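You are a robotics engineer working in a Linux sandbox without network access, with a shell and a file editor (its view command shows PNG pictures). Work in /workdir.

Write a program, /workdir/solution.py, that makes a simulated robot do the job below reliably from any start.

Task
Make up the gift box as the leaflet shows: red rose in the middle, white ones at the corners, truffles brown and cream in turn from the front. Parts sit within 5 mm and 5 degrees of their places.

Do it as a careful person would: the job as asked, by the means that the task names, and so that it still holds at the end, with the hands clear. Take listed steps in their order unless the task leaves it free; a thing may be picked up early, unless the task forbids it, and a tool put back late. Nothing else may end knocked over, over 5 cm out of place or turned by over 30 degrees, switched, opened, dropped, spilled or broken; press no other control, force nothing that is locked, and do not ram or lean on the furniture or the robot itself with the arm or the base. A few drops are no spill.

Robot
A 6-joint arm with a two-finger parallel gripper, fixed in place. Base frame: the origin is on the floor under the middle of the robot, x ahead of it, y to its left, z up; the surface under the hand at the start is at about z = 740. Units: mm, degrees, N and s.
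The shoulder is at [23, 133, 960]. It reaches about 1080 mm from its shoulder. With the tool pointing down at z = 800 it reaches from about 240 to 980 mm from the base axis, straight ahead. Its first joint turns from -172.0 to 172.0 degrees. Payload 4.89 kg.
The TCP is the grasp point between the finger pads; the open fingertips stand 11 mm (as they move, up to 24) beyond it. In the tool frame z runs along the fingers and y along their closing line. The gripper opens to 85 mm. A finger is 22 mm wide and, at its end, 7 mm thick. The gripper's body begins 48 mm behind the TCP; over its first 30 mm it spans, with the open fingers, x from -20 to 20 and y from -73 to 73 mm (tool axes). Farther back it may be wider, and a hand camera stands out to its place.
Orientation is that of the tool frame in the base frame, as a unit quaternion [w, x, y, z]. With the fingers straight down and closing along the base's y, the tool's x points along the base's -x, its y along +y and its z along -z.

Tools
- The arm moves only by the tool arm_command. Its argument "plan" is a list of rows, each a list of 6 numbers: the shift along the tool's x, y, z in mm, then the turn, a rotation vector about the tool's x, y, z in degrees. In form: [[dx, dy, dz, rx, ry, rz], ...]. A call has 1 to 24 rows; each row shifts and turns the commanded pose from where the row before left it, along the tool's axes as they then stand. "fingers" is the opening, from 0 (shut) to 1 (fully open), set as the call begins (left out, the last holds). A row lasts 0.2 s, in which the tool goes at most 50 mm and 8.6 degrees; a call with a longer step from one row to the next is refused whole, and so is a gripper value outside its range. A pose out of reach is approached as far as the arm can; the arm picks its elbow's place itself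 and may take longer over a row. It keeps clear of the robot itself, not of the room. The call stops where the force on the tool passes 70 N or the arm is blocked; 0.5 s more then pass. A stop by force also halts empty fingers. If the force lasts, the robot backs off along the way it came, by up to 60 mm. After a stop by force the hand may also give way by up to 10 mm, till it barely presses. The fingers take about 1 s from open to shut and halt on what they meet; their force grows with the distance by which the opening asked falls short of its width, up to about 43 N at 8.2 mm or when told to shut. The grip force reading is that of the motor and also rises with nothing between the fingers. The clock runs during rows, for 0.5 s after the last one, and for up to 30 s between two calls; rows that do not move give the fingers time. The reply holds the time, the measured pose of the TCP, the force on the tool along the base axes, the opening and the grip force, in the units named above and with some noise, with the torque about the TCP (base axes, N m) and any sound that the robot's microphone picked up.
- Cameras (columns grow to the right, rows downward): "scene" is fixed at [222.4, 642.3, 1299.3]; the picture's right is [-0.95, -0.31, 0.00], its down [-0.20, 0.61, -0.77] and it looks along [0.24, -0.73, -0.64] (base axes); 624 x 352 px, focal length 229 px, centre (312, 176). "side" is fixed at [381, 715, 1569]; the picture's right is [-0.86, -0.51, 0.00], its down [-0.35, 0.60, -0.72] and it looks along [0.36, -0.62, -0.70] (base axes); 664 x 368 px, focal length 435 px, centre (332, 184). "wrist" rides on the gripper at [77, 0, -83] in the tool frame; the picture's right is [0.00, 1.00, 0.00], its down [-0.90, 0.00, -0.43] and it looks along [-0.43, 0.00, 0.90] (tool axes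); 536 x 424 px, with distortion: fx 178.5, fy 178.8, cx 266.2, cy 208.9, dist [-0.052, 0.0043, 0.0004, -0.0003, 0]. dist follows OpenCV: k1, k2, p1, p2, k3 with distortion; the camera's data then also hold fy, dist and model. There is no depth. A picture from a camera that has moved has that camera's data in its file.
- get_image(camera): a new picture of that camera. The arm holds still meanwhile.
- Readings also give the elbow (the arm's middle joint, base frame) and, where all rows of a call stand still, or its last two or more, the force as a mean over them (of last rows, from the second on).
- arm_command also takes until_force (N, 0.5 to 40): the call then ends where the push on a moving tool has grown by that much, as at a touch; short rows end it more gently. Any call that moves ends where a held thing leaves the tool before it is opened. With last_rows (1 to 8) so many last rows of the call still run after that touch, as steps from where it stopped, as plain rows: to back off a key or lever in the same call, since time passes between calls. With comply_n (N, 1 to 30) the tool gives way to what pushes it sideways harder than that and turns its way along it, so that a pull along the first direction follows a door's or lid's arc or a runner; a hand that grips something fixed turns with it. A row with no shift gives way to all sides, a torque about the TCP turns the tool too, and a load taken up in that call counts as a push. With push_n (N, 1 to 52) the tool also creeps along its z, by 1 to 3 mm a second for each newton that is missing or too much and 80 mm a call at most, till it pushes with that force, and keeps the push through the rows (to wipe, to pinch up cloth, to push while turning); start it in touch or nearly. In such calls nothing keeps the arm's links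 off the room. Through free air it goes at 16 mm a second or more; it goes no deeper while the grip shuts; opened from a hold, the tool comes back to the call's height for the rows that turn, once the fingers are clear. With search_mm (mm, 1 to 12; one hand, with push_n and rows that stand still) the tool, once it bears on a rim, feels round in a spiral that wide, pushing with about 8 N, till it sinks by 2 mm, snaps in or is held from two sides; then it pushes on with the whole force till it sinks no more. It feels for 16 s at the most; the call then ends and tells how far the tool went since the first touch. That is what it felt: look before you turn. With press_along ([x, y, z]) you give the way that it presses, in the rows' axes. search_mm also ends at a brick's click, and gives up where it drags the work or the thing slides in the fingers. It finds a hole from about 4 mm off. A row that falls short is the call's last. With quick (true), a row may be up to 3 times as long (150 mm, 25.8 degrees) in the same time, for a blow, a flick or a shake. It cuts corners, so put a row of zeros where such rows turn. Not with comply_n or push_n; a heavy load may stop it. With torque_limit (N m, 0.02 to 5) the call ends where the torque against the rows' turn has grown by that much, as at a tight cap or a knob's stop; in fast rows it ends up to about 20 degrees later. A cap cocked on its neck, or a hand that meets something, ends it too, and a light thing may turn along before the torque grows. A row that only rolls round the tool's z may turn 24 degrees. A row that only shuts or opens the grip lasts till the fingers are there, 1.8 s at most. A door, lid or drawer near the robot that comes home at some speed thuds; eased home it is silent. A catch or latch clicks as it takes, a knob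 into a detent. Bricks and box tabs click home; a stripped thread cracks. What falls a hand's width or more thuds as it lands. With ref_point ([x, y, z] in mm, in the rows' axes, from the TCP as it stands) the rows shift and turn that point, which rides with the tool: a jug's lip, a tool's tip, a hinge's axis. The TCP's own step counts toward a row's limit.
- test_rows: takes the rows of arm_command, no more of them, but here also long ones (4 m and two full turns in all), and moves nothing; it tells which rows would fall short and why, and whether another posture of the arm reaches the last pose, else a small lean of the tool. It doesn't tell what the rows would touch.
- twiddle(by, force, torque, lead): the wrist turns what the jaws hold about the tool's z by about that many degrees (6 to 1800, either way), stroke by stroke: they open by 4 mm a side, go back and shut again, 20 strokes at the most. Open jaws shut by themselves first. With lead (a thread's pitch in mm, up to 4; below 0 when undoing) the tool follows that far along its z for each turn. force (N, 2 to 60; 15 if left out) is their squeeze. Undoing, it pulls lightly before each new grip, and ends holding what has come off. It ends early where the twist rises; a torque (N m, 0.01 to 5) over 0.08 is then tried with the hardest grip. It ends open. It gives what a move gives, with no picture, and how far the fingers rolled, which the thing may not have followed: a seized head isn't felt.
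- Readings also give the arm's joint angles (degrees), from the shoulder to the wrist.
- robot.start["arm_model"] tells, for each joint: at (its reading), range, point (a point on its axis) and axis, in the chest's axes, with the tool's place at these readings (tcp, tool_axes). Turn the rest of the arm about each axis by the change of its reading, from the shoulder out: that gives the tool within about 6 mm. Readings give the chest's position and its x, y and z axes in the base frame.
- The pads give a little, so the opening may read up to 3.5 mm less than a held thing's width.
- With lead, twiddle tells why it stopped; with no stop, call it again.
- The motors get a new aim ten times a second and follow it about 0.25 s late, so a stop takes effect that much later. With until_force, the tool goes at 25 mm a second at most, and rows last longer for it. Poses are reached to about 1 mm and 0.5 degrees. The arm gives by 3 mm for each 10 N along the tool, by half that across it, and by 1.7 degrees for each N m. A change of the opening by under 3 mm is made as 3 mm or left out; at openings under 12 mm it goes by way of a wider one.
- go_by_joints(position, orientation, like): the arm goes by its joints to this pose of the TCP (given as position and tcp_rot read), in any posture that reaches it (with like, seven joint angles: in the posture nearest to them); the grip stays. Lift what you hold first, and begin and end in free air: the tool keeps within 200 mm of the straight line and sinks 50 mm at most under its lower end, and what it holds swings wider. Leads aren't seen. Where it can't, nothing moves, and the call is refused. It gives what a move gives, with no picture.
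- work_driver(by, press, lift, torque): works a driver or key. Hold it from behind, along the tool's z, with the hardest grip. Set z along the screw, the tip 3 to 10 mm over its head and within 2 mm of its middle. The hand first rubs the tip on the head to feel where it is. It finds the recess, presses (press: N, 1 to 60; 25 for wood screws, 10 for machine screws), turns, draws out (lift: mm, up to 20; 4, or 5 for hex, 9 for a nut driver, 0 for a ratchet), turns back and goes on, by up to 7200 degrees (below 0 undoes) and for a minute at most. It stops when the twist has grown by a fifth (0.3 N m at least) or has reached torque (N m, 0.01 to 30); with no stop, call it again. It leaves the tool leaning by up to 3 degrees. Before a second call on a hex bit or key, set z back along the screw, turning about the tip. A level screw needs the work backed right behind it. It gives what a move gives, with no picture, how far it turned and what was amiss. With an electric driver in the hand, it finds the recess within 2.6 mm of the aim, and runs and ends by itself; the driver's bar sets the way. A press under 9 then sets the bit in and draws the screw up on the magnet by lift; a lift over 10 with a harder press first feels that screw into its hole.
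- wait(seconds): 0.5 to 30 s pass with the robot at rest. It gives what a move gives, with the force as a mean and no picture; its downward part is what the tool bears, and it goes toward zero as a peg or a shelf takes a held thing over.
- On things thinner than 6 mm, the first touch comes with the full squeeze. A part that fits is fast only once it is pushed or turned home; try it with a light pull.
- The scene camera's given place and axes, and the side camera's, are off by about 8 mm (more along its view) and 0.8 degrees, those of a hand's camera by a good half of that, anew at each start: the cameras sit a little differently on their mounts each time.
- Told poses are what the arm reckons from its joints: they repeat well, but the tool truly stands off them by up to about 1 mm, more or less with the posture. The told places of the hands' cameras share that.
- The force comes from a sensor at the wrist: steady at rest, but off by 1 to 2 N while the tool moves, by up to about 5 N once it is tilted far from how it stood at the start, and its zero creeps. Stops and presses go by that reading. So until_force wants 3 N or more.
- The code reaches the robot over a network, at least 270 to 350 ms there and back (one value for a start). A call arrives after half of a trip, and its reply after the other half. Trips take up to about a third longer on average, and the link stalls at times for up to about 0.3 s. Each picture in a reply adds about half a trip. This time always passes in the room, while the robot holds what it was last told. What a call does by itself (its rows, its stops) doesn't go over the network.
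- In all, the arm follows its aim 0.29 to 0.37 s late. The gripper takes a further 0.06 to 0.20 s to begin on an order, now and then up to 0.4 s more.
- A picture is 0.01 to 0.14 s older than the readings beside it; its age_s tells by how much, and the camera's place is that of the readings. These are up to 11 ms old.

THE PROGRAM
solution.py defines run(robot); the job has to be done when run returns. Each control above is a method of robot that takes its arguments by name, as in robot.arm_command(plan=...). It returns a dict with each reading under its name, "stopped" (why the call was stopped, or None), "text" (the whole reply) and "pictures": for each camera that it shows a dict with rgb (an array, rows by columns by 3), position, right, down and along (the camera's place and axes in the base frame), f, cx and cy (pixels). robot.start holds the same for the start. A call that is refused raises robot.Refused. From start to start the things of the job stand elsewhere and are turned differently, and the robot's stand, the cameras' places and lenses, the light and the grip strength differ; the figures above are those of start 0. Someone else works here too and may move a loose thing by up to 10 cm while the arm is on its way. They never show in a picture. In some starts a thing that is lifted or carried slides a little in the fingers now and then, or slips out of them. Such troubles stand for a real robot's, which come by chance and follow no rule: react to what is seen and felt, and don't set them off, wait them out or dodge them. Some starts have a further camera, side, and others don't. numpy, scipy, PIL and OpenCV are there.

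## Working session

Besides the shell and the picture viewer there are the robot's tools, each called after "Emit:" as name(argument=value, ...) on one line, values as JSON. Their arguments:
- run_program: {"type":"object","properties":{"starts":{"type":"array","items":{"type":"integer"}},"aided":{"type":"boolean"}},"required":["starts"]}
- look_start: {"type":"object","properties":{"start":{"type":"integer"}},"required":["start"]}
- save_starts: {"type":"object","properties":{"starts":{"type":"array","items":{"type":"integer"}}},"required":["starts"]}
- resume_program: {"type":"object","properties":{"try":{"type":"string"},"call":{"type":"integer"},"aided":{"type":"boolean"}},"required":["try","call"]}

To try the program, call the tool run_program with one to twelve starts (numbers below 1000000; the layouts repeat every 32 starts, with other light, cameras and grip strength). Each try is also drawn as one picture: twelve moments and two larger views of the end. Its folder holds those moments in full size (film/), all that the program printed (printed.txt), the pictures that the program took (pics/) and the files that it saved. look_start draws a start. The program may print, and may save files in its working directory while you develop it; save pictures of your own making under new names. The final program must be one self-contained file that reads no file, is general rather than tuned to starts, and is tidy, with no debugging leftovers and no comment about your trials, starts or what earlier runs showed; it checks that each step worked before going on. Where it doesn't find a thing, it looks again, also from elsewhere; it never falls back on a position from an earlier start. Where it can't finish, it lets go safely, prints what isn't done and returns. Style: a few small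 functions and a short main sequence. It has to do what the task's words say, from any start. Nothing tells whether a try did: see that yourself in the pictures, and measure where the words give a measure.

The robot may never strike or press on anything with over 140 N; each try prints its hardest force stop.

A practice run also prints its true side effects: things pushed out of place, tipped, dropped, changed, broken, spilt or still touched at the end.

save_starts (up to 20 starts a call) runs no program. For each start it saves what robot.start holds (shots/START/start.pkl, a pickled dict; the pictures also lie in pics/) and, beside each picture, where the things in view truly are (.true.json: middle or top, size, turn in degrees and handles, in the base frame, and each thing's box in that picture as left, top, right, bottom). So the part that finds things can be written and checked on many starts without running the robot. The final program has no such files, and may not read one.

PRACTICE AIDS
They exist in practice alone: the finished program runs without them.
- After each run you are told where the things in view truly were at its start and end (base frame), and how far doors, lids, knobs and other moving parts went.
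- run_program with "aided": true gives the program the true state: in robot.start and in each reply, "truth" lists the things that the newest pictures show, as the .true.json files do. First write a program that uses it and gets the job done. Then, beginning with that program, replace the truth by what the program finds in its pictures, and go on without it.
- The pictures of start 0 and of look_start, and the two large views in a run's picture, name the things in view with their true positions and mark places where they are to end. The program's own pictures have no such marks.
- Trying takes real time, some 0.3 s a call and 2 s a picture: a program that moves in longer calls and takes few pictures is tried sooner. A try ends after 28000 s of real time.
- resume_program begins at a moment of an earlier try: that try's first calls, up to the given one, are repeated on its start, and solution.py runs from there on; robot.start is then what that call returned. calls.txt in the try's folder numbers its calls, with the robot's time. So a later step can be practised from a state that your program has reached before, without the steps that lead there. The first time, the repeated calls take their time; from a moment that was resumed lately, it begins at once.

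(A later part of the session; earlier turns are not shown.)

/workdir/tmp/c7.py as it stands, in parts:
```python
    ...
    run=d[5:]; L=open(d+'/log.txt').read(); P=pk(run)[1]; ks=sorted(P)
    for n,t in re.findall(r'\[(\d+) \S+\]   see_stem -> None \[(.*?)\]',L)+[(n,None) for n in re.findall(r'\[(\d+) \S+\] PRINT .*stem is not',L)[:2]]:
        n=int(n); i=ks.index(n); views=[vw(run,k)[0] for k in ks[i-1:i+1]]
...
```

Emit:
run_program(starts=[206,210,229,245,250,251,254,258,264,265,271,284], aided=false)

```text
start 206: the program ran to its end; ended at 1186 s after 583 calls; force stops 0; side effects: none; picture: runs/050_start206/film.png
truly, at the start (base frame, mm): wooden gift box middle [784.0, -59.0, 770.0], turned -96.0 degrees; plywood divider middle [625.0, -57.0, 771.0], turned 15.0 degrees; plastic liner middle [637.0, -304.0, 758.0], turned -90.0 degrees; foam bar middle [852.0, -276.0, 762.0], turned -6.0 degrees; foam bar middle [856.0, -373.0, 762.0], turned 168.0 degrees; foam bar middle [895.0, -514.0, 762.0], turned 42.0 degrees; short rose middle [759.0, 329.0, 795.0], turned -63.0 degrees; short rose middle [826.0, 365.0, 795.0], turned -23.0 degrees; short rose middle [760.0, 161.0, 795.0], turned 17.0 degrees; short rose middle [826.0, 195.0, 795.0], turned 57.0 degrees; short rose middle [897.0, 228.0, 795.0], turned 97.0 degrees; short rose middle [689.0, 293.0, 795.0], turned 137.0 degrees; short rose middle [859.0, 295.0, 795.0], turned 177.0 degrees; short rose middle [725.0, 226.0, 795.0], turned -143.0 degrees; short rose middle [793.0, 261.0, 795.0], turned -103.0 degrees; truffle insert middle [638.0, -522.0, 765.0], turned -178.0 degrees
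truly, at the end (base frame, mm): wooden gift box middle [784.0, -59.0, 770.0], turned -96.0 degrees; plywood divider middle [778.0, -115.0, 773.0], turned 84.0 degrees; plastic liner middle [789.0, -21.0, 766.0], turned -96.0 degrees; foam bar middle [733.0, -15.0, 774.0], turned -96.0 degrees; foam bar middle [843.0, -26.0, 774.0], turned -97.0 degrees; foam bar middle [788.0, -21.0, 774.0], turned 84.0 degrees; short rose middle [837.0, -81.0, 801.0], turned -37.0 degrees; short rose middle [731.0, -14.0, 801.0], turned -47.0 degrees; short rose middle [851.0, 29.0, 801.0], turned -35.0 degrees; short rose middle [779.0, -75.0, 801.0], turned -45.0 degrees; short rose middle [790.0, -22.0, 801.0], turned 133.0 degrees; short rose middle [844.0, -28.0, 801.0], turned 133.0 degrees; short rose middle [728.0, -72.0, 801.0], turned 142.0 degrees; short rose middle [795.0, 33.0, 801.0], turned 132.0 degrees; short rose middle [740.0, 41.0, 801.0], turned -37.0 degrees; truffle insert middle [775.0, -154.0, 773.0], turned -96.0 degrees
[583] The gift box is made up.;

start 210: the program ran to its end; ended at 1557 s after 738 calls; force stops 0; side effects: none; picture: runs/050_start210/film.png
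truly, at the start (base frame, mm): wooden gift box middle [705.0, -51.0, 770.0], turned -83.0 degrees; plywood divider middle [546.0, -90.0, 771.0], turned 2.0 degrees; plastic liner middle [579.0, -359.0, 758.0], turned -2.0 degrees; foam bar middle [816.0, -267.0, 762.0], turned -3.0 degrees; foam bar middle [800.0, -345.0, 762.0], turned 0.0 degrees; foam bar middle [889.0, -501.0, 762.0], turned 113.0 degrees; short rose middle [699.0, 312.0, 795.0], turned -78.0 degrees; short rose middle [773.0, 330.0, 795.0], turned -38.0 degrees; short rose middle [657.0, 150.0, 795.0], turned 2.0 degrees; short rose middle [729.0, 166.0, 795.0], turned 42.0 degrees; short rose middle [807.0, 179.0, 795.0], turned 82.0 degrees; short rose middle [623.0, 296.0, 795.0], turned 122.0 degrees; short rose middle [787.0, 254.0, 795.0], turned 162.0 degrees; short rose middle [640.0, 222.0, 795.0], turned -158.0 degrees; short rose middle [715.0, 238.0, 795.0], turned -118.0 degrees; truffle insert middle [654.0, -581.0, 765.0], turned 145.0 degrees
truly, at the end (base frame, mm): wooden gift box middle [705.0, -51.0, 770.0], turned -83.0 degrees; plywood divider middle [710.0, -107.0, 773.0], turned 96.0 degrees; plastic liner middle [699.0, -13.0, 766.0], turned 96.0 degrees; foam bar middle [643.0, -18.0, 774.0], turned 96.0 degrees; foam bar middle [756.0, -7.0, 774.0], turned 96.0 degrees; foam bar middle [698.0, -15.0, 774.0], turned 96.0 degrees; short rose middle [638.0, 38.0, 801.0], turned -26.0 degrees; short rose middle [643.0, -20.0, 801.0], turned -35.0 degrees; short rose middle [750.0, 50.0, 801.0], turned -21.0 degrees; short rose middle [702.0, -69.0, 801.0], turned -35.0 degrees; short rose middle [699.0, -14.0, 801.0], turned 148.0 degrees; short rose middle [694.0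, 39.0, 801.0], turned 147.0 degrees; short rose middle [650.0, -75.0, 801.0], turned 155.0 degrees; short rose middle [758.0, -8.0, 801.0], turned 146.0 degrees; short rose middle [763.0, -63.0, 801.0], turned 154.0 degrees; truffle insert middle [716.0, -146.0, 773.0], turned -83.0 degrees
[362] red rose: the red rose does not go in; [424] red rose: the red rose does not go in; [738] The gift box is made up.;

start 229: the program ran to its end; ended at 1148 s after 558 calls; force stops 0; side effects: none; picture: runs/050_start229/film.png
truly, at the start (base frame, mm): wooden gift box middle [778.0, -74.0, 770.0], turned -98.0 degrees; plywood divider middle [591.0, -156.0, 771.0], turned 0.0 degrees; plastic liner middle [633.0, -374.0, 758.0], turned -87.0 degrees; foam bar middle [869.0, -294.0, 762.0], turned -13.0 degrees; foam bar middle [874.0, -419.0, 762.0], turned 1.0 degrees; foam bar middle [769.0, -618.0, 762.0], turned -91.0 degrees; short rose middle [787.0, 285.0, 795.0], turned -79.0 degrees; short rose middle [861.0, 301.0, 795.0], turned -39.0 degrees; short rose middle [742.0, 123.0, 795.0], turned 1.0 degrees; short rose middle [814.0, 137.0, 795.0], turned 41.0 degrees; short rose middle [892.0, 150.0, 795.0], turned 81.0 degrees; short rose middle [710.0, 269.0, 795.0], turned 121.0 degrees; short rose middle [874.0, 225.0, 795.0], turned 161.0 degrees; short rose middle [726.0, 195.0, 795.0], turned -159.0 degrees; short rose middle [801.0, 209.0, 795.0], turned -119.0 degrees; truffle insert middle [628.0, -538.0, 765.0], turned 82.0 degrees
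truly, at the end (base frame, mm): wooden gift box middle [778.0, -74.0, 770.0], turned -98.0 degrees; plywood divider middle [770.0, -131.0, 773.0], turned 82.0 degrees; plastic liner middle [782.0, -36.0, 766.0], turned -98.0 degrees; foam bar middle [783.0, -37.0, 774.0], turned 82.0 degrees; foam bar middle [727.0, -29.0, 774.0], turned 81.0 degrees; foam bar middle [838.0, -44.0, 774.0], turned -97.0 degrees; short rose middle [737.0, 26.0, 801.0], turned -39.0 degrees; short rose middle [727.0, -30.0, 801.0], turned -50.0 degrees; short rose middle [845.0, 12.0, 801.0], turned -35.0 degrees; short rose middle [774.0, -91.0, 801.0], turned -50.0 degrees; short rose middle [783.0, -36.0, 801.0], turned 136.0 degrees; short rose middle [791.0, 16.0, 801.0], turned 131.0 degrees; short rose middle [719.0, -85.0, 801.0], turned 139.0 degrees; short rose middle [837.0, -43.0, 801.0], turned 130.0 degrees; short rose middle [831.0, -101.0, 801.0], turned 139.0 degrees; truffle insert middle [765.0, -169.0, 773.0], turned -98.0 degrees
[76] foam bar: the foam bar is no longer there; [558] The gift box is made up.;

start 245: the program ran to its end; ended at 1301 s after 617 calls; force stops 0; side effects: gift rose4 broken; picture: runs/050_start245/film.png
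truly, at the start (base frame, mm): wooden gift box middle [639.0, -303.0, 770.0], turned -135.0 degrees; plywood divider middle [523.0, -212.0, 771.0], turned -48.0 degrees; plastic liner middle [393.0, -416.0, 758.0], turned -136.0 degrees; foam bar middle [558.0, -513.0, 762.0], turned -45.0 degrees; foam bar middle [536.0, -728.0, 762.0], turned -154.0 degrees; foam bar middle [328.0, -666.0, 762.0], turned 142.0 degrees; short rose middle [929.0, -74.0, 795.0], turned -142.0 degrees; short rose middle [977.0, -133.0, 795.0], turned -102.0 degrees; short rose middle [764.0, -107.0, 795.0], turned -62.0 degrees; short rose middle [810.0, -165.0, 795.0], turned -22.0 degrees; short rose middle [856.0, -229.0, 795.0], turned 18.0 degrees; short rose middle [880.0, -12.0, 795.0], turned 58.0 degrees; short rose middle [915.0, -179.0, 795.0], turned 98.0 degrees; short rose middle [821.0, -61.0, 795.0], turned 138.0 degrees; short rose middle [868.0, -121.0, 795.0], turned 178.0 degrees; truffle insert middle [287.0, -501.0, 765.0], turned -133.0 degrees
truly, at the end (base frame, mm): wooden gift box middle [639.0, -303.0, 770.0], turned -135.0 degrees; plywood divider middle [599.0, -342.0, 773.0], turned -136.0 degrees; plastic liner middle [666.0, -276.0, 766.0], turned -136.0 degrees; foam bar middle [704.0, -318.0, 774.0], turned -136.0 degrees; foam bar middle [664.0, -276.0, 774.0], turned 44.0 degrees; foam bar middle [627.0, -236.0, 774.0], turned -136.0 degrees; short rose middle [586.0, -274.0, 801.0], turned 103.0 degrees; short rose middle [627.0, -236.0, 801.0], turned -89.0 degrees; short rose middle [745.0, -280.0, 801.0], turned -74.0 degrees; short rose middle [705.0, -238.0, 801.0], turned -87.0 degrees; short rose middle [664.0, -279.0, 801.0],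 turned 91.0 degrees; short rose middle [623.0, -316.0, 801.0], turned 94.0 degrees; short rose middle [667.0, -198.0, 801.0], turned 106.0 degrees; short rose middle [703.0, -319.0, 801.0], turned 92.0 degrees; short rose middle [663.0, -357.0, 801.0], turned 103.0 degrees; truffle insert middle [571.0, -370.0, 773.0], turned -136.0 degrees
[150] insert: the insert is no longer there; [617] The gift box is made up.;

start 250: the program ran to its end; ended at 1146 s after 541 calls; force stops 0; side effects: none; picture: runs/050_start250/film.png
truly, at the start (base frame, mm): wooden gift box middle [799.0, -85.0, 770.0], turned -103.0 degrees; plywood divider middle [604.0, -109.0, 771.0], turned -8.0 degrees; plastic liner middle [645.0, -346.0, 758.0], turned -95.0 degrees; foam bar middle [836.0, -292.0, 762.0], turned 4.0 degrees; foam bar middle [948.0, -382.0, 762.0], turned 11.0 degrees; foam bar middle [883.0, -542.0, 762.0], turned 180.0 degrees; short rose middle [824.0, 287.0, 795.0], turned -100.0 degrees; short rose middle [899.0, 275.0, 795.0], turned -60.0 degrees; short rose middle [723.0, 153.0, 795.0], turned -20.0 degrees; short rose middle [796.0, 140.0, 795.0], turned 20.0 degrees; short rose middle [873.0, 123.0, 795.0], turned 60.0 degrees; short rose middle [746.0, 301.0, 795.0], turned 100.0 degrees; short rose middle [883.0, 200.0, 795.0], turned 140.0 degrees; short rose middle [735.0, 225.0, 795.0], turned 180.0 degrees; short rose middle [809.0, 212.0, 795.0], turned -140.0 degrees; truffle insert middle [662.0, -583.0, 765.0], turned 170.0 degrees
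truly, at the end (base frame, mm): wooden gift box middle [799.0, -85.0, 770.0], turned -103.0 degrees; plywood divider middle [785.0, -140.0, 773.0], turned 76.0 degrees; plastic liner middle [808.0, -47.0, 766.0], turned -104.0 degrees; foam bar middle [755.0, -34.0, 774.0], turned 77.0 degrees; foam bar middle [862.0, -60.0, 774.0], turned -103.0 degrees; foam bar middle [809.0, -47.0, 774.0], turned -104.0 degrees; short rose middle [769.0, 21.0, 801.0], turned -44.0 degrees; short rose middle [753.0, -33.0, 801.0], turned -52.0 degrees; short rose middle [877.0, -7.0, 801.0], turned -43.0 degrees; short rose middle [796.0, -102.0, 801.0], turned -55.0 degrees; short rose middle [811.0, -47.0, 801.0], turned 124.0 degrees; short rose middle [824.0, 6.0, 801.0], turned 126.0 degrees; short rose middle [741.0, -89.0, 801.0], turned 139.0 degrees; short rose middle [863.0, -63.0, 801.0], turned 126.0 degrees; short rose middle [849.0, -116.0, 801.0], turned 137.0 degrees; truffle insert middle [777.0, -179.0, 773.0], turned -103.0 degrees
[541] The gift box is made up.;

start 251: the program ran to its end; ended at 1099 s after 528 calls; force stops 0; side effects: none; picture: runs/050_start251/film.png
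truly, at the start (base frame, mm): wooden gift box middle [608.0, -380.0, 770.0], turned -136.0 degrees; plywood divider middle [531.0, -251.0, 771.0], turned -33.0 degrees; plastic liner middle [320.0, -496.0, 758.0], turned -70.0 degrees; foam bar middle [537.0, -586.0, 762.0], turned -50.0 degrees; foam bar middle [500.0, -726.0, 762.0], turned 114.0 degrees; foam bar middle [357.0, -790.0, 762.0], turned 100.0 degrees; short rose middle [867.0, -106.0, 795.0], turned -121.0 degrees; short rose middle [933.0, -144.0, 795.0], turned -81.0 degrees; short rose middle [725.0, -196.0, 795.0], turned -41.0 degrees; short rose middle [788.0, -234.0, 795.0], turned -1.0 degrees; short rose middle [854.0, -277.0, 795.0], turned 39.0 degrees; short rose middle [800.0, -66.0, 795.0], turned 79.0 degrees; short rose middle [891.0, -209.0, 795.0], turned 119.0 degrees; short rose middle [762.0, -132.0, 795.0], turned 159.0 degrees; short rose middle [827.0, -171.0, 795.0], turned -161.0 degrees; truffle insert middle [126.0, -669.0, 765.0], turned 79.0 degrees
truly, at the end (base frame, mm): wooden gift box middle [609.0, -380.0, 770.0], turned -136.0 degrees; plywood divider middle [568.0, -419.0, 773.0], turned 44.0 degrees; plastic liner middle [637.0, -353.0, 766.0], turned 45.0 degrees; foam bar middle [599.0, -314.0, 774.0], turned -136.0 degrees; foam bar middle [637.0, -354.0, 774.0], turned 44.0 degrees; foam bar middle [677.0, -393.0, 774.0], turned 45.0 degrees; short rose middle [640.0, -277.0, 801.0], turned -76.0 degrees; short rose middle [599.0, -315.0, 801.0], turned -87.0 degrees; short rose middle [718.0, -353.0, 801.0], turned -73.0 degrees; short rose middle [597.0, -391.0, 801.0], turned -87.0 degrees; short rose middle [639.0, -355.0, 801.0], turned 93.0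 degrees; short rose middle [678.0, -317.0, 801.0], turned 94.0 degrees; short rose middle [559.0, -355.0, 801.0], turned 102.0 degrees; short rose middle [677.0, -395.0, 801.0], turned 92.0 degrees; short rose middle [637.0, -433.0, 801.0], turned 100.0 degrees; truffle insert middle [542.0, -447.0, 773.0], turned -136.0 degrees
[528] The gift box is made up.;

start 254: the program ran to its end; ended at 1062 s after 494 calls; force stops 0; side effects: none; picture: runs/050_start254/film.png
truly, at the start (base frame, mm): wooden gift box middle [684.0, -297.0, 770.0], turned -135.0 degrees; plywood divider middle [501.0, -239.0, 771.0], turned -69.0 degrees; plastic liner middle [397.0, -421.0, 758.0], turned -134.0 degrees; foam bar middle [596.0, -495.0, 762.0], turned -50.0 degrees; foam bar middle [568.0, -647.0, 762.0], turned 122.0 degrees; foam bar middle [484.0, -774.0, 762.0], turned -169.0 degrees; short rose middle [939.0, -43.0, 795.0], turned -150.0 degrees; short rose middle [979.0, -107.0, 795.0], turned -110.0 degrees; short rose middle [772.0, -52.0, 795.0], turned -70.0 degrees; short rose middle [809.0, -116.0, 795.0], turned -30.0 degrees; short rose middle [846.0, -186.0, 795.0], turned 10.0 degrees; short rose middle [900.0, 26.0, 795.0], turned 50.0 degrees; short rose middle [911.0, -144.0, 795.0], turned 90.0 degrees; short rose middle [835.0, -14.0, 795.0], turned 130.0 degrees; short rose middle [873.0, -80.0, 795.0], turned 170.0 degrees; truffle insert middle [216.0, -568.0, 765.0], turned -40.0 degrees
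truly, at the end (base frame, mm): wooden gift box middle [684.0, -297.0, 770.0], turned -135.0 degrees; plywood divider middle [644.0, -336.0, 773.0], turned -134.0 degrees; plastic liner middle [712.0, -268.0, 766.0], turned -135.0 degrees; foam bar middle [672.0, -230.0, 774.0], turned -135.0 degrees; foam bar middle [752.0, -308.0, 774.0], turned 45.0 degrees; foam bar middle [711.0, -269.0, 774.0], turned -134.0 degrees; short rose middle [631.0, -270.0, 801.0], turned 104.0 degrees; short rose middle [672.0, -230.0, 801.0], turned -87.0 degrees; short rose middle [792.0, -270.0, 801.0], turned -73.0 degrees; short rose middle [752.0, -309.0, 801.0], turned -88.0 degrees; short rose middle [710.0, -268.0, 801.0], turned -89.0 degrees; short rose middle [673.0, -311.0, 801.0], turned 96.0 degrees; short rose middle [710.0, -190.0, 801.0], turned 108.0 degrees; short rose middle [750.0, -231.0, 801.0], turned 94.0 degrees; short rose middle [711.0, -348.0, 801.0], turned 101.0 degrees; truffle insert middle [617.0, -365.0, 773.0], turned -135.0 degrees
[494] The gift box is made up.;

start 258: the program ran to its end; ended at 1465 s after 668 calls; force stops 0; side effects: none; picture: runs/050_start258/film.png
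truly, at the start (base frame, mm): wooden gift box middle [770.0, 48.0, 770.0], turned -91.0 degrees; plywood divider middle [614.0, 51.0, 771.0], turned 9.0 degrees; plastic liner middle [658.0, -242.0, 758.0], turned -89.0 degrees; foam bar middle [850.0, -155.0, 762.0], turned 0.0 degrees; foam bar middle [858.0, -245.0, 762.0], turned -2.0 degrees; foam bar middle [1016.0, -376.0, 762.0], turned 122.0 degrees; short rose middle [775.0, 394.0, 795.0], turned -85.0 degrees; short rose middle [850.0, 403.0, 795.0], turned -45.0 degrees; short rose middle [713.0, 237.0, 795.0], turned -5.0 degrees; short rose middle [787.0, 245.0, 795.0], turned 35.0 degrees; short rose middle [865.0, 249.0, 795.0], turned 75.0 degrees; short rose middle [696.0, 387.0, 795.0], turned 115.0 degrees; short rose middle [855.0, 326.0, 795.0], turned 155.0 degrees; short rose middle [705.0, 311.0, 795.0], turned -165.0 degrees; short rose middle [781.0, 318.0, 795.0], turned -125.0 degrees; truffle insert middle [743.0, -457.0, 765.0], turned -98.0 degrees
truly, at the end (base frame, mm): wooden gift box middle [770.0, 48.0, 770.0], turned -91.0 degrees; plywood divider middle [769.0, -7.0, 773.0], turned 90.0 degrees; plastic liner middle [771.0, 87.0, 766.0], turned -91.0 degrees; foam bar middle [715.0, 88.0, 774.0], turned -91.0 degrees; foam bar middle [826.0, 86.0, 774.0], turned -91.0 degrees; foam bar middle [770.0, 86.0, 774.0], turned 90.0 degrees; short rose middle [717.0, 144.0, 801.0], turned -30.0 degrees; short rose middle [715.0, 87.0, 801.0], turned -37.0 degrees; short rose middle [828.0, 143.0, 801.0], turned -30.0 degrees; short rose middle [768.0, 31.0, 801.0], turned -38.0 degrees; short rose middle [773.0, 86.0, 801.0], turned 139.0 degrees; short rose middle [772.0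, 140.0, 801.0], turned 138.0 degrees; short rose middle [715.0, 31.0, 801.0], turned 146.0 degrees; short rose middle [828.0, 84.0, 801.0], turned 137.0 degrees; short rose middle [825.0, 29.0, 801.0], turned 147.0 degrees; truffle insert middle [768.0, -47.0, 773.0], turned -91.0 degrees
[100] foam bar: the part slipped out of the fingers; [131] foam bar: the part slipped out of the fingers; [668] The gift box is made up.;

start 264: the program ran to its end; ended at 1078 s after 526 calls; force stops 0; side effects: none; picture: runs/050_start264/film.png
truly, at the start (base frame, mm): wooden gift box middle [609.0, -519.0, 770.0], turned -128.0 degrees; plywood divider middle [496.0, -396.0, 771.0], turned -69.0 degrees; plastic liner middle [296.0, -624.0, 758.0], turned -116.0 degrees; foam bar middle [494.0, -720.0, 762.0], turned -43.0 degrees; foam bar middle [411.0, -809.0, 762.0], turned -20.0 degrees; foam bar middle [388.0, -950.0, 762.0], turned 139.0 degrees; short rose middle [855.0, -261.0, 795.0], turned -137.0 degrees; short rose middle [908.0, -315.0, 795.0], turned -97.0 degrees; short rose middle [694.0, -309.0, 795.0], turned -57.0 degrees; short rose middle [745.0, -363.0, 795.0], turned -17.0 degrees; short rose middle [796.0, -422.0, 795.0], turned 23.0 degrees; short rose middle [801.0, -204.0, 795.0], turned 63.0 degrees; short rose middle [850.0, -366.0, 795.0], turned 103.0 degrees; short rose middle [746.0, -258.0, 795.0], turned 143.0 degrees; short rose middle [798.0, -313.0, 795.0], turned -177.0 degrees; truffle insert middle [168.0, -874.0, 765.0], turned -151.0 degrees
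truly, at the end (base frame, mm): wooden gift box middle [609.0, -519.0, 770.0], turned -128.0 degrees; plywood divider middle [575.0, -563.0, 773.0], turned -127.0 degrees; plastic liner middle [633.0, -488.0, 766.0], turned -128.0 degrees; foam bar middle [589.0, -455.0, 774.0], turned 52.0 degrees; foam bar middle [677.0, -523.0, 774.0], turned 52.0 degrees; foam bar middle [633.0, -489.0, 774.0], turned -128.0 degrees; short rose middle [624.0, -410.0, 801.0], turned -71.0 degrees; short rose middle [590.0, -456.0, 801.0], turned -81.0 degrees; short rose middle [712.0, -478.0, 801.0], turned -67.0 degrees; short rose middle [598.0, -533.0, 801.0], turned -79.0 degrees; short rose middle [635.0, -489.0, 801.0], turned 100.0 degrees; short rose middle [668.0, -447.0, 801.0], turned 102.0 degrees; short rose middle [554.0, -501.0, 801.0], turned 114.0 degrees; short rose middle [678.0, -526.0, 801.0], turned 101.0 degrees; short rose middle [643.0, -569.0, 801.0], turned 111.0 degrees; truffle insert middle [551.0, -593.0, 773.0], turned -128.0 degrees
[526] The gift box is made up.;

start 265: the program ran to its end; ended at 1306 s after 599 calls; force stops 0; side effects: none; picture: runs/050_start265/film.png
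truly, at the start (base frame, mm): wooden gift box middle [749.0, -88.0, 770.0], turned -91.0 degrees; plywood divider middle [604.0, -75.0, 771.0], turned 14.0 degrees; plastic liner middle [670.0, -354.0, 758.0], turned -92.0 degrees; foam bar middle [856.0, -289.0, 762.0], turned 3.0 degrees; foam bar middle [960.0, -422.0, 762.0], turned 23.0 degrees; foam bar middle [870.0, -586.0, 762.0], turned 107.0 degrees; short rose middle [758.0, 277.0, 795.0], turned -75.0 degrees; short rose middle [831.0, 299.0, 795.0], turned -35.0 degrees; short rose middle [725.0, 112.0, 795.0], turned 5.0 degrees; short rose middle [796.0, 132.0, 795.0], turned 45.0 degrees; short rose middle [873.0, 150.0, 795.0], turned 85.0 degrees; short rose middle [682.0, 256.0, 795.0], turned 125.0 degrees; short rose middle [849.0, 224.0, 795.0], turned 165.0 degrees; short rose middle [704.0, 183.0, 795.0], turned -155.0 degrees; short rose middle [777.0, 203.0, 795.0], turned -115.0 degrees; truffle insert middle [693.0, -583.0, 765.0], turned 79.0 degrees
truly, at the end (base frame, mm): wooden gift box middle [749.0, -88.0, 770.0], turned -91.0 degrees; plywood divider middle [747.0, -144.0, 773.0], turned 89.0 degrees; plastic liner middle [749.0, -50.0, 766.0], turned -91.0 degrees; foam bar middle [694.0, -49.0, 774.0], turned -92.0 degrees; foam bar middle [750.0, -51.0, 774.0], turned 88.0 degrees; foam bar middle [805.0, -52.0, 774.0], turned 89.0 degrees; short rose middle [697.0, 8.0, 801.0], turned -31.0 degrees; short rose middle [694.0, -50.0, 801.0], turned -44.0 degrees; short rose middle [807.0, 5.0, 801.0], turned -29.0 degrees; short rose middle [749.0, -108.0, 801.0], turned -43.0 degrees; short rose middle [752.0, -51.0, 801.0], turned 137.0 degrees; short rose middle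 [753.0, 3.0, 801.0], turned 137.0 degrees; short rose middle [692.0, -106.0, 801.0], turned 148.0 degrees; short rose middle [807.0, -54.0, 801.0], turned 136.0 degrees; short rose middle [804.0, -109.0, 801.0], turned 146.0 degrees; truffle insert middle [747.0, -183.0, 773.0], turned -92.0 degrees
[39] divider: the part slipped out of the fingers; [158] foam bar: the foam bar is no longer there; [203] foam bar: the part slipped out of the fingers; [599] The gift box is made up.;

start 271: the program ran to its end; ended at 693 s after 369 calls; force stops 0; side effects: none; picture: runs/050_start271/film.png
truly, at the start (base frame, mm): wooden gift box middle [851.0, -13.0, 770.0], turned -87.0 degrees; plywood divider middle [677.0, 13.0, 771.0], turned 13.0 degrees; plastic liner middle [691.0, -285.0, 758.0], turned -98.0 degrees; foam bar middle [903.0, -200.0, 762.0], turned -2.0 degrees; foam bar middle [904.0, -283.0, 762.0], turned -4.0 degrees; foam bar middle [942.0, -503.0, 762.0], turned 91.0 degrees; short rose middle [834.0, 383.0, 795.0], turned -102.0 degrees; short rose middle [908.0, 369.0, 795.0], turned -62.0 degrees; short rose middle [729.0, 251.0, 795.0], turned -22.0 degrees; short rose middle [802.0, 237.0, 795.0], turned 18.0 degrees; short rose middle [878.0, 218.0, 795.0], turned 58.0 degrees; short rose middle [757.0, 399.0, 795.0], turned 98.0 degrees; short rose middle [890.0, 294.0, 795.0], turned 138.0 degrees; short rose middle [743.0, 324.0, 795.0], turned 178.0 degrees; short rose middle [817.0, 308.0, 795.0], turned -142.0 degrees; truffle insert middle [739.0, -495.0, 765.0], turned -154.0 degrees
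truly, at the end (base frame, mm): wooden gift box middle [851.0, -13.0, 770.0], turned -87.0 degrees; plywood divider middle [854.0, -70.0, 773.0], turned 93.0 degrees; plastic liner middle [847.0, 26.0, 766.0], turned -87.0 degrees; foam bar middle [907.0, -182.0, 762.0], turned -4.0 degrees; foam bar middle [794.0, 23.0, 774.0], turned 93.0 degrees; foam bar middle [904.0, 29.0, 774.0], turned 93.0 degrees; short rose middle [834.0, 383.0, 795.0], turned -102.0 degrees; short rose middle [908.0, 369.0, 795.0], turned -62.0 degrees; short rose middle [729.0, 251.0, 795.0], turned -22.0 degrees; short rose middle [802.0, 237.0, 795.0], turned 18.0 degrees; short rose middle [878.0, 218.0, 795.0], turned 58.0 degrees; short rose middle [757.0, 399.0, 795.0], turned 98.0 degrees; short rose middle [890.0, 294.0, 795.0], turned 138.0 degrees; short rose middle [743.0, 324.0, 795.0], turned 178.0 degrees; short rose middle [817.0, 308.0, 795.0], turned -142.0 degrees; truffle insert middle [739.0, -495.0, 765.0], turned -154.0 degrees
[73] foam bar: the foam bar is no longer there; [160] foam bar: the grip missed the foam bar; [172] foam bar: the grip missed the foam bar; [180] foam bar: the grip missed the foam bar; [192] foam bar: the grip missed the foam bar; [200] foam bar: the grip missed the foam bar; [208] foam bar: the grip missed the foam bar; [220] foam bar: the grip missed the foam bar;

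start 284: the program ran to its end; ended at 1298 s after 634 calls; force stops 0; side effects: none; picture: runs/050_start284/film.png
truly, at the start (base frame, mm): wooden gift box middle [838.0, -34.0, 770.0], turned -93.0 degrees; plywood divider middle [658.0, -47.0, 771.0], turned -12.0 degrees; plastic liner middle [700.0, -327.0, 758.0], turned 180.0 degrees; foam bar middle [926.0, -244.0, 762.0], turned 13.0 degrees; foam bar middle [919.0, -338.0, 762.0], turned 3.0 degrees; foam bar middle [965.0, -426.0, 762.0], turned -4.0 degrees; short rose middle [850.0, 319.0, 795.0], turned -91.0 degrees; short rose middle [926.0, 320.0, 795.0], turned -51.0 degrees; short rose middle [772.0, 170.0, 795.0], turned -11.0 degrees; short rose middle [846.0, 169.0, 795.0], turned 29.0 degrees; short rose middle [924.0, 165.0, 795.0], turned 69.0 degrees; short rose middle [771.0, 320.0, 795.0], turned 109.0 degrees; short rose middle [922.0, 242.0, 795.0], turned 149.0 degrees; short rose middle [772.0, 244.0, 795.0], turned -171.0 degrees; short rose middle [848.0, 243.0, 795.0], turned -131.0 degrees; truffle insert middle [773.0, -573.0, 765.0], turned 79.0 degrees
truly, at the end (base frame, mm): wooden gift box middle [838.0, -34.0, 770.0], turned -93.0 degrees; plywood divider middle [835.0, -91.0, 773.0], turned 87.0 degrees; plastic liner middle [841.0, 5.0, 766.0], turned -93.0 degrees; foam bar middle [785.0, 8.0, 774.0], turned -93.0 degrees; foam bar middle [896.0, 2.0, 774.0], turned 88.0 degrees; foam bar middle [839.0, 5.0, 774.0], turned 87.0 degrees; short rose middle [789.0, 64.0, 801.0], turned -32.0 degrees; short rose middle [785.0, 7.0, 801.0], turned -47.0 degrees; short rose middle [899.0, 59.0, 801.0], turned -29.0 degrees; short rose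 middle [835.0, -50.0, 801.0], turned -44.0 degrees; short rose middle [841.0, 5.0, 801.0], turned 136.0 degrees; short rose middle [843.0, 59.0, 801.0], turned 136.0 degrees; short rose middle [782.0, -49.0, 801.0], turned 146.0 degrees; short rose middle [898.0, 0.0, 801.0], turned 136.0 degrees; short rose middle [893.0, -55.0, 801.0], turned 148.0 degrees; truffle insert middle [834.0, -130.0, 773.0], turned -93.0 degrees
[80] divider: the divider does not go in; [634] The gift box is made up.;
```

```bash
cd /workdir; echo 271; awk '$1 ~ /^\[(1[3-9][0-9]|20[0-9])$/' runs/050_start271/log.txt | grep -v "fit white" | cut -c1-175 | head -60; echo 284;  awk '/INSTALL divider/{f=1} /INSTALL liner/{f=0} f' runs/050_start284/log.txt | grep -E "enter|grip|STOP" | cut -c1-170| sed 's/stopped in row//; s/the force on the tool changed by as much a//'
```

```text
271
[130 312s] PUT foam bar
[135 324s]    grip 57.5 -> 57.2 f0.1 F[0.3, 0.0, -0.4]
[136 326s] INSPECT foam bar
[138 328s]     fit green by (-0.9 0.1 1.2 y-0.5 t2.2) 1.00
[138 328s]     fit green by (-0.2 -0.8 0.0 y-0.7) 0.94
[138 328s]   see_built v foam bar [4. 4. 0. 0. 0. 4.] -> True (-38.5 55.2 12.0 y-0.7)
[138 328s] INSTALL foam bar
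[140 332s]     search green [[(962.1 -196.5 740.0 y-3.7) 0.93] [(1018.4 -200.0 740.0 y-3.5) 0.39] [(906.3 -193.0 740.0 y-3.7) 0.37]]
[142 333s]     search green [[(962.1 -196.8 740.0 y-3.6) 0.97] [(1018.0 -200.4 740.0 y-3.7) 0.44] [(905.9 -193.1 740.0 y-3.7) 0.40]]
[142 333s]   plan_grip foam bar green(962.1 -196.8 740.0 y-3.6)1.00 -> [None None] 
[142 333s] PULL foam bar (962.1 -196.8 740.0 y-3.6)
[143 336s]    grip 0.0 -> 0.0 f25.0 F[0.3, -0.6, -0.7]
[143 336s]    lean goal (930.7 -189.9 885.0 y-45.2 t30.0) tw -161
[147 350s]    STOP stopped in row 13: the force on the tool changed by as much   [969.4, -197.3, 809.6] [-0.3, -0.2, -0.3] [0.02, -0.13, 0.03] 0.0
[151 357s]     search green [[(907.3 -184.0 740.0 y-4.1) 0.95] [(850.9 -180.0 740.0 y-4.0) 0.62] [(962.7 -187.9 740.0 y-4.1) 0.41]]
[153 360s]     search green [[(907.2 -183.8 740.0 y-4.0) 0.90] [(851.2 -179.9 740.0 y-3.9) 0.38] [(963.4 -187.8 740.0 y-4.1) 0.33]]
[153 360s]   plan_grip foam bar green(907.2 -183.8 740.0 y-4.0)1.00 -> [(907.2 -183.8 788.5 y-4.0) (907.2 -183.8 740.0 y176.0)] 
[154 362s]    grip 62.0 -> 61.9 f0.0 F[0.3, 0.5, -0.3]
[157 373s]     fit green by (0.1 -0.3 0.0 y-0.1) 0.90
[158 376s]    STOP stopped in row 8: the force on the tool changed by as much a  [907.3, -182.0, 817.1] [0.2, -0.2, -0.2] [0.02, 0.03, 0.01] 61.9
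[158 376s]   enter (907.1 -183.6 788.5 y-4.1) 17 -> 28.89 
[159 377s]    grip 62.0 -> 61.9 f0.0 F[0.4, -0.3, -0.5]
[160 379s] PRINT foam bar: the grip missed the foam bar
[162 381s]     search green [[(907.3 -183.5 740.0 y-4.2) 0.93] [(962.5 -187.3 740.0 y-4.1) 0.47] [(851.5 -179.4 740.0 y-4.0) 0.37]]
[162 381s]   plan_grip foam bar green(907.3 -183.5 740.0 y-4.2)1.00 -> [(907.3 -183.5 788.5 y-4.2) (907.3 -183.5 740.0 y175.8)] 
[163 383s]    grip 62.0 -> 61.9 f0.1 F[0.4, -0.1, -0.5]
[165 385s]     fit green by (0.5 0.0 0.0 y0.2) 0.91
[166 388s]    STOP stopped in row 8: the force on the tool changed by as much a  [906.8, -182.7, 812.1] [0.5, 0.1, 0.6] [-0.01, 0.04, 0.0] 61.9
[170 393s]    STOP stopped in row 3: the force on the tool changed by as much a  [906.2, -183.0, 812.1] [1.3, -0.5, 1.3] [0.06, 0.07, -0.01] 61.9
[170 393s]   enter (906.8 -183.5 788.5 y-4.0) 17 -> 23.90 
[171 395s]    grip 62.0 -> 61.9 f0.1 F[-0.8, -1.2, 1.8]
[172 396s] PRINT foam bar: the grip missed the foam bar
[174 398s]     search green [[(907.3 -183.6 740.0 y-4.2) 0.99] [(963.0 -187.5 740.0 y-4.1) 0.53] [(851.2 -179.6 740.0 y-4.0) 0.40]]
[174 398s]   plan_grip foam bar green(907.3 -183.6 740.0 y-4.2)1.00 -> [(907.3 -183.6 788.5 y-4.2) (907.3 -183.6 740.0 y175.8)] 
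[175 400s]    grip 62.0 -> 61.9 f0.0 F[0.2, 0.3, -0.5]
[177 403s]     fit green by (0.3 0.1 0.0 y0.2) 0.93
[178 406s]    STOP stopped in row 8: the force on the tool changed by as much a  [907.2, -182.7, 812.3] [0.5, -0.1, 0.3] [0.0, 0.04, 0.01] 61.9
[178 406s]   enter (907.0 -183.7 788.5 y-4.0) 17 -> 24.11 
[179 407s]    grip 62.0 -> 61.9 f0.1 F[0.2, 0.0, -0.1]
[180 408s] PRINT foam bar: the grip missed the foam bar
[182 411s]     search green [[(907.1 -183.5 740.0 y-4.1) 0.92] [(962.8 -187.5 740.0 y-4.1) 0.48] [(934.5 -185.4 740.0 y-4.0) 0.31]]
[182 411s]   plan_grip foam bar green(907.1 -183.5 740.0 y-4.1)1.00 -> [(907.1 -183.5 788.5 y-4.1) (907.1 -183.5 740.0 y175.9)] 
[183 412s]    grip 62.0 -> 61.9 f0.1 F[0.3, 0.2, -0.4]
[185 415s]     fit green by (-0.0 0.1 0.0 y-0.1) 0.87
[186 418s]    STOP stopped in row 8: the force on the tool changed by as much a  [907.8, -182.8, 812.0] [0.7, -0.2, 0.5] [0.04, 0.09, 0.0] 61.9
[190 423s]    STOP stopped in row 4: the force on the tool changed by as much a  [906.0, -182.6, 812.0] [2.4, -1.3, 1.2] [0.02, 0.06, -0.07] 61.9
[190 423s]   enter (907.1 -183.6 788.5 y-4.1) 17 -> 23.81 
[191 424s]    grip 62.0 -> 61.9 f0.0 F[3.4, -1.5, 2.8]
[192 426s] PRINT foam bar: the grip missed the foam bar
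[194 428s]     search green [[(907.3 -183.6 740.0 y-4.0) 0.96] [(963.4 -187.5 740.0 y-4.2) 0.49] [(851.4 -179.7 740.0 y-3.9) 0.44]]
[194 428s]   plan_grip foam bar green(907.3 -183.6 740.0 y-4.0)1.00 -> [(907.3 -183.6 788.5 y-4.0) (907.3 -183.6 740.0 y176.0)] 
[195 430s]    grip 62.0 -> 61.9 f0.0 F[0.4, 0.4, -0.4]
[197 432s]     fit green by (-0.2 -0.1 0.0 y-0.1) 0.91
[198 435s]    STOP stopped in row 8: the force on the tool changed by as much a  [906.7, -182.7, 816.1] [0.3, 0.0, -0.3] [-0.01, 0.03, 0.02] 61.9
[198 435s]   enter (907.5 -183.5 788.5 y-4.1) 17 -> 27.90 
[199 436s]    grip 62.0 -> 61.9 f0.1 F[0.2, 0.2, -0.4]
[200 438s] PRINT foam bar: the grip missed the foam bar
[202 440s]     search green [[(907.5 -183.6 740.0 y-4.1) 0.96] [(963.2 -187.6 740.0 y-4.1) 0.49] [(851.6 -179.7 740.0 y-4.1) 0.44]]
[202 440s]   plan_grip foam bar green(907.5 -183.6 740.0 y-4.1)1.00 -> [(907.5 -183.6 788.5 y-4.1) (907.5 -183.6 740.0 y175.9)] 
[203 442s]    grip 62.0 -> 61.9 f0.0 F[0.1, 0.3, -0.4]
284
[29 96s]   plan_grip divider wood(656.2 -46.2 746.0 y-12.3)1.00 -> [(656.2 -46.2 795.3 y-102.3) (656.2 -46.2 746.0 y-12.3)] 
[30 99s]    grip 20.0 -> 19.5 f0.1 F[0.1, -1.4, 0.3]
[38 118s]   enter (656.1 -45.8 795.3 y-102.2) 25 -> 0.19 
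[39 119s]    grip 0.0 -> 6.0 f27.2 F[0.2, -1.2, 0.3]
[48 135s]    STOP  5:   [834.7, -91.3, 847.2] [-0.1, -0.5, -0.3] [0.08, 0.0, 0.02] 6.0
[48 135s]   enter (833.5 -89.7 795.3 y177.1) 54 -> 51.92 
[55 146s]    STOP  8:   [835.3, -91.4, 843.5] [-0.7, -2.3, 0.1] [0.3, -0.1, 0.02] 6.0
[55 146s]   enter (834.2 -90.2 795.3 y177.1) 54 -> 48.24 
[61 155s]    STOP  8:   [834.3, -91.0, 841.5] [-0.2, -1.2, -0.4] [0.17, -0.03, 0.02] 6.0
[61 155s]   enter (833.0 -89.2 795.3 y177.1) 54 -> 46.27 
[70 169s]    STOP  9:   [834.0, -91.9, 839.3] [-0.1, -1.3, -0.3] [0.19, -0.01, 0.02] 6.0
[70 169s]   enter (832.7 -90.6 795.3 y177.1) 54 -> 44.05 
[79 182s]    STOP  8:   [836.2, -90.9, 839.9] [0.2, -1.3, 0.3] [0.16, 0.03, 0.02] 6.0
[79 182s]   enter (834.8 -88.7 795.3 y177.1) 54 -> 44.68 
[82 193s]    STOP  22: the force on the tool changed by as much   [838.2, -35.2, 803.9] [-0.3, -1.5, -0.6] [0.24, -0.05, 0.04] 6.0
[83 194s]    grip 16.0 -> 15.9 f0.0 F[-0.2, -1.5, -0.6]
[86 198s]    grip 0.0 -> 0.0 f23.5 F[-0.7, -1.1, -0.9]
[100 233s]   plan_grip divider wood(836.5 -35.8 748.0 y176.8)1.00 -> [(836.5 -35.8 797.3 y-93.2) (836.5 -35.8 748.0 y-3.2)] 
[102 235s]   plan_grip divider wood(836.5 -35.7 748.0 y176.7)1.00 -> [(836.5 -35.7 797.3 y-93.3) (836.5 -35.7 748.0 y-3.3)] 
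[103 238s]    grip 20.0 -> 20.1 f0.1 F[-0.4, -0.5, -0.2]
[110 253s]   enter (836.9 -35.0 797.3 y-93.3) 25 -> -0.40 
[111 254s]    grip 0.0 -> 6.0 f27.7 F[-0.7, -0.3, 0.0]
[120 274s]    STOP  24: the force on the tool changed by as much   [834.8, -91.4, 797.0] [0.1, -1.2, 0.4] [0.16, -0.02, 0.02] 6.0
[120 274s]   enter (833.7 -89.8 795.3 y177.0) 54 -> 1.79 
[121 276s]    grip 14.0 -> 14.1 f0.1 F[-0.3, -0.3, 0.3]
```

```bash
cd /workdir; echo 210; awk '/INSTALL red/{f=1} /INSTALL white/{f=0} f' runs/050_start210/log.txt | grep -E "enter|grip|see_" | sed -E 's/^\S+ \S+ +//; s/see_built v foam bar -> True/B/; s/see_stem -> None/S/' | tr '\n' ' '; echo; echo 245;  awk '/INSTALL red/{f=1} f' runs/050_start245/log.txt | grep -E "INSTALL|enter|grip|see_stem" | sed -E 's/^\[([0-9]+) \S+ +INSTALL/\n\1/; s/^\S+ \S+ +//; s/plan_grip \S+ rose \S+\((\S+ \S+).*/at \1/; s/see_stem -> None/S/; s/enter \([^)]*\)/E/' | tr '\n' ' ' | sed -E 's/ (red|white|pink) rose/\n\1/g'
```

```text
210
plan_grip red rose red(806.7 178.6 745.0 y-100.7)1.00 -> [(806.7 178.6 832.3 y81.3) (806.7 178.6 745.0 y-100.7)]  grip 52.0 -> 51.9 f0.1 F[-0.1, 0.2, -0.4] enter (806.7 178.6 832.3 y81.3) 28 -> 0.08  grip 29.8 -> 33.9 f12.6 F[0.0, -0.7, 0.3] S [-2.  -3.5 87.3] B (-38.0 -0.5 12.0 y-0.0) enter (698.1 -13.4 836.4 y143.5 t2.7) 47 -> 46.19  S [-2.5 -7.6 87.3] B (-37.9 -0.4 12.0 y-0.0) enter (698.6 -13.3 836.7 y143.6 t5.3) 47 -> 45.72  S [-2.  -7.7 87.3] B (-37.9 -0.5 12.0 y-0.0) enter (697.4 -13.2 836.7 y143.6 t5.2) 47 -> 45.02  S [-0.5 -7.9 87.3] B (-37.8 -0.4 12.0 y0.0) enter (698.5 -14.6 836.7 y143.6 t5.2) 47 -> 43.82  S [-0.5 -8.4 87.3] B (-37.8 -0.6 12.0 y-0.0) enter (697.7 -11.9 836.7 y143.6 t5.5) 47 -> 44.90  S [-2.5 -8.5 87.3] B (-37.9 -0.8 12.0 y-0.0) enter (697.8 -13.3 836.8 y143.6 t5.8) 47 -> 45.26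  S [-1.5 -9.2 87.3] B (-37.8 -0.8 12.0 y-0.1) enter (698.8 -13.4 836.8 y143.6 t6.1) 47 -> 43.71  S [-3.  -9.6 87.3] B (-37.9 -0.7 12.0 y-0.1) enter (697.0 -13.5 836.9 y143.5 t6.5) 47 -> 43.74  S [-5.  -9.6 87.3] B (-37.9 -1.0 12.0 y-0.1) enter (697.5 -15.0 837.0 y143.6 t7.1) 47 -> 41.65  S [-6.  -9.7 87.3] B (-37.6 -1.4 12.0 y-0.1) enter (697.0 -12.5 837.1 y143.6 t7.4) 47 -> 45.48  S [ -6.5 -16.5  87.3] B (-37.5 -1.8 12.0 y-0.1) enter (696.7 -13.9 838.1 y143.9 t11.5) 47 -> 42.25  S [ -9.5 -16.2  87.3] B (-37.4 -1.9 12.0 y-0.0) enter (697.4 -14.0 838.3 y143.9 t12.1) 47 -> 42.94  S [ -9.  -17.   87.3] B (-37.5 -2.1 12.0 y0.1) enter (695.7 -14.1 838.4 y144.1 t12.4) 47 -> 4.44  grip 40.4 -> 39.9 f0.0 F[0.1, 0.5, -0.4] see_built v red rose [4. 4. 0. 0. 0. 4.] -> True (-37.5 -2.1 11.0 y45.1) 
245
 370
red at 855.0 -229.6 grip 52.0 -> 52.0 f0.0 F[-1.0, -0.2, -0.1] E 28 -> 0.80  grip 29.8 -> 30.1 f0.1 F[-0.8, -0.1, -0.1] grip 25.1 -> 28.1 f9.9 F[-0.9, 0.2, -0.1] S [-1.  -4.  87.3] E 47 -> 2.72  grip 36.1 -> 36.7 f0.1 F[-0.4, 0.3, -0.6]  398
white at 765.8 -104.6 grip 52.0 -> 52.7 f0.1 F[-1.5, -0.1, 0.4] E 28 -> 0.31  grip 30.2 -> 33.7 f13.1 F[-1.0, -0.2, 1.9] S [-1.5 -4.  87.3] E 47 -> 2.90  grip 41.7 -> 42.5 f0.1 F[-0.1, -0.5, 0.0]  426
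white at 865.9 -120.6 grip 52.0 -> 52.4 f0.1 F[-0.7, 0.0, -0.2] E 28 -> 0.71  grip 30.2 -> 32.8 f10.3 F[-1.0, -0.4, 2.9] S [-2.5  2.  87.3] E 47 -> 3.45  grip 40.8 -> 40.9 f0.0 F[-0.8, -0.3, -0.5]  452
white at 910.6 -175.3 grip 52.0 -> 51.7 f0.0 F[-0.9, -1.2, 0.0] E 28 -> 0.60  grip 30.2 -> 33.7 f13.4 F[1.7, -1.0, 2.4] S [-5.5  4.3 87.3] E 47 -> 2.83  grip 41.7 -> 42.5 f0.0 F[-0.3, -0.4, -0.5]  477
white at 928.5 -74.2 grip 52.0 -> 52.4 f0.1 F[-0.6, -0.5, -1.2] E 28 -> 0.10  grip 30.2 -> 33.7 f13.1 F[-0.9, 0.0, 2.3] S [-2.5  1.4 87.3] E 47 -> 2.66  grip 41.7 -> 42.5 f0.1 F[-0.4, -0.6, -0.6]  501
pink at 818.7 -58.8 grip 52.0 -> 52.4 f0.0 F[-1.3, -0.4, -0.3] E 28 -> 0.40  grip 29.2 -> 32.4 f10.2 F[-1.2, -1.1, -0.2] S [-3.   0.9 87.3] E 47 -> 2.55  grip 40.4 -> 40.9 f0.1 F[-1.1, -0.6, 0.3]  525
pink at 809.5 -162.0 grip 52.0 -> 52.0 f0.0 F[-1.0, -0.5, -0.2] E 28 -> 0.61  grip 29.2 -> 32.4 f10.9 F[-0.8, -1.4, 1.7] S [-1.  -3.5 87.3] E 47 -> 2.83  grip 40.4 -> 40.0 f0.1 F[-0.5, -1.1, -0.5]  553
pink at 879.0 -8.3 grip 52.0 -> 52.0 f0.1 F[-0.8, -0.5, -0.1] E 28 -> 1.41  grip 29.2 -> 32.4 f11.2 F[-1.1, -1.0, -0.3] S [-2.   3.9 87.3] E 47 -> 3.10  grip 40.4 -> 40.0 f0.0 F[-1.6, -0.8, -0.3]  577
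pink at 975.5 -131.5 grip 52.0 -> 52.0 f0.0 F[-0.7, -1.2, -0.3] E 28 -> 0.01  grip 29.2 -> 32.8 f14.5 F[-0.9, -0.9, -0.4] S [-4.  -9.3 86.8] E 47 -> 43.01  S [-4.  -8.5 86.8] E 47 -> 1.69  grip 40.4 -> 41.2 f0.0 F[-0.9, -0.2, -0.7] 
```

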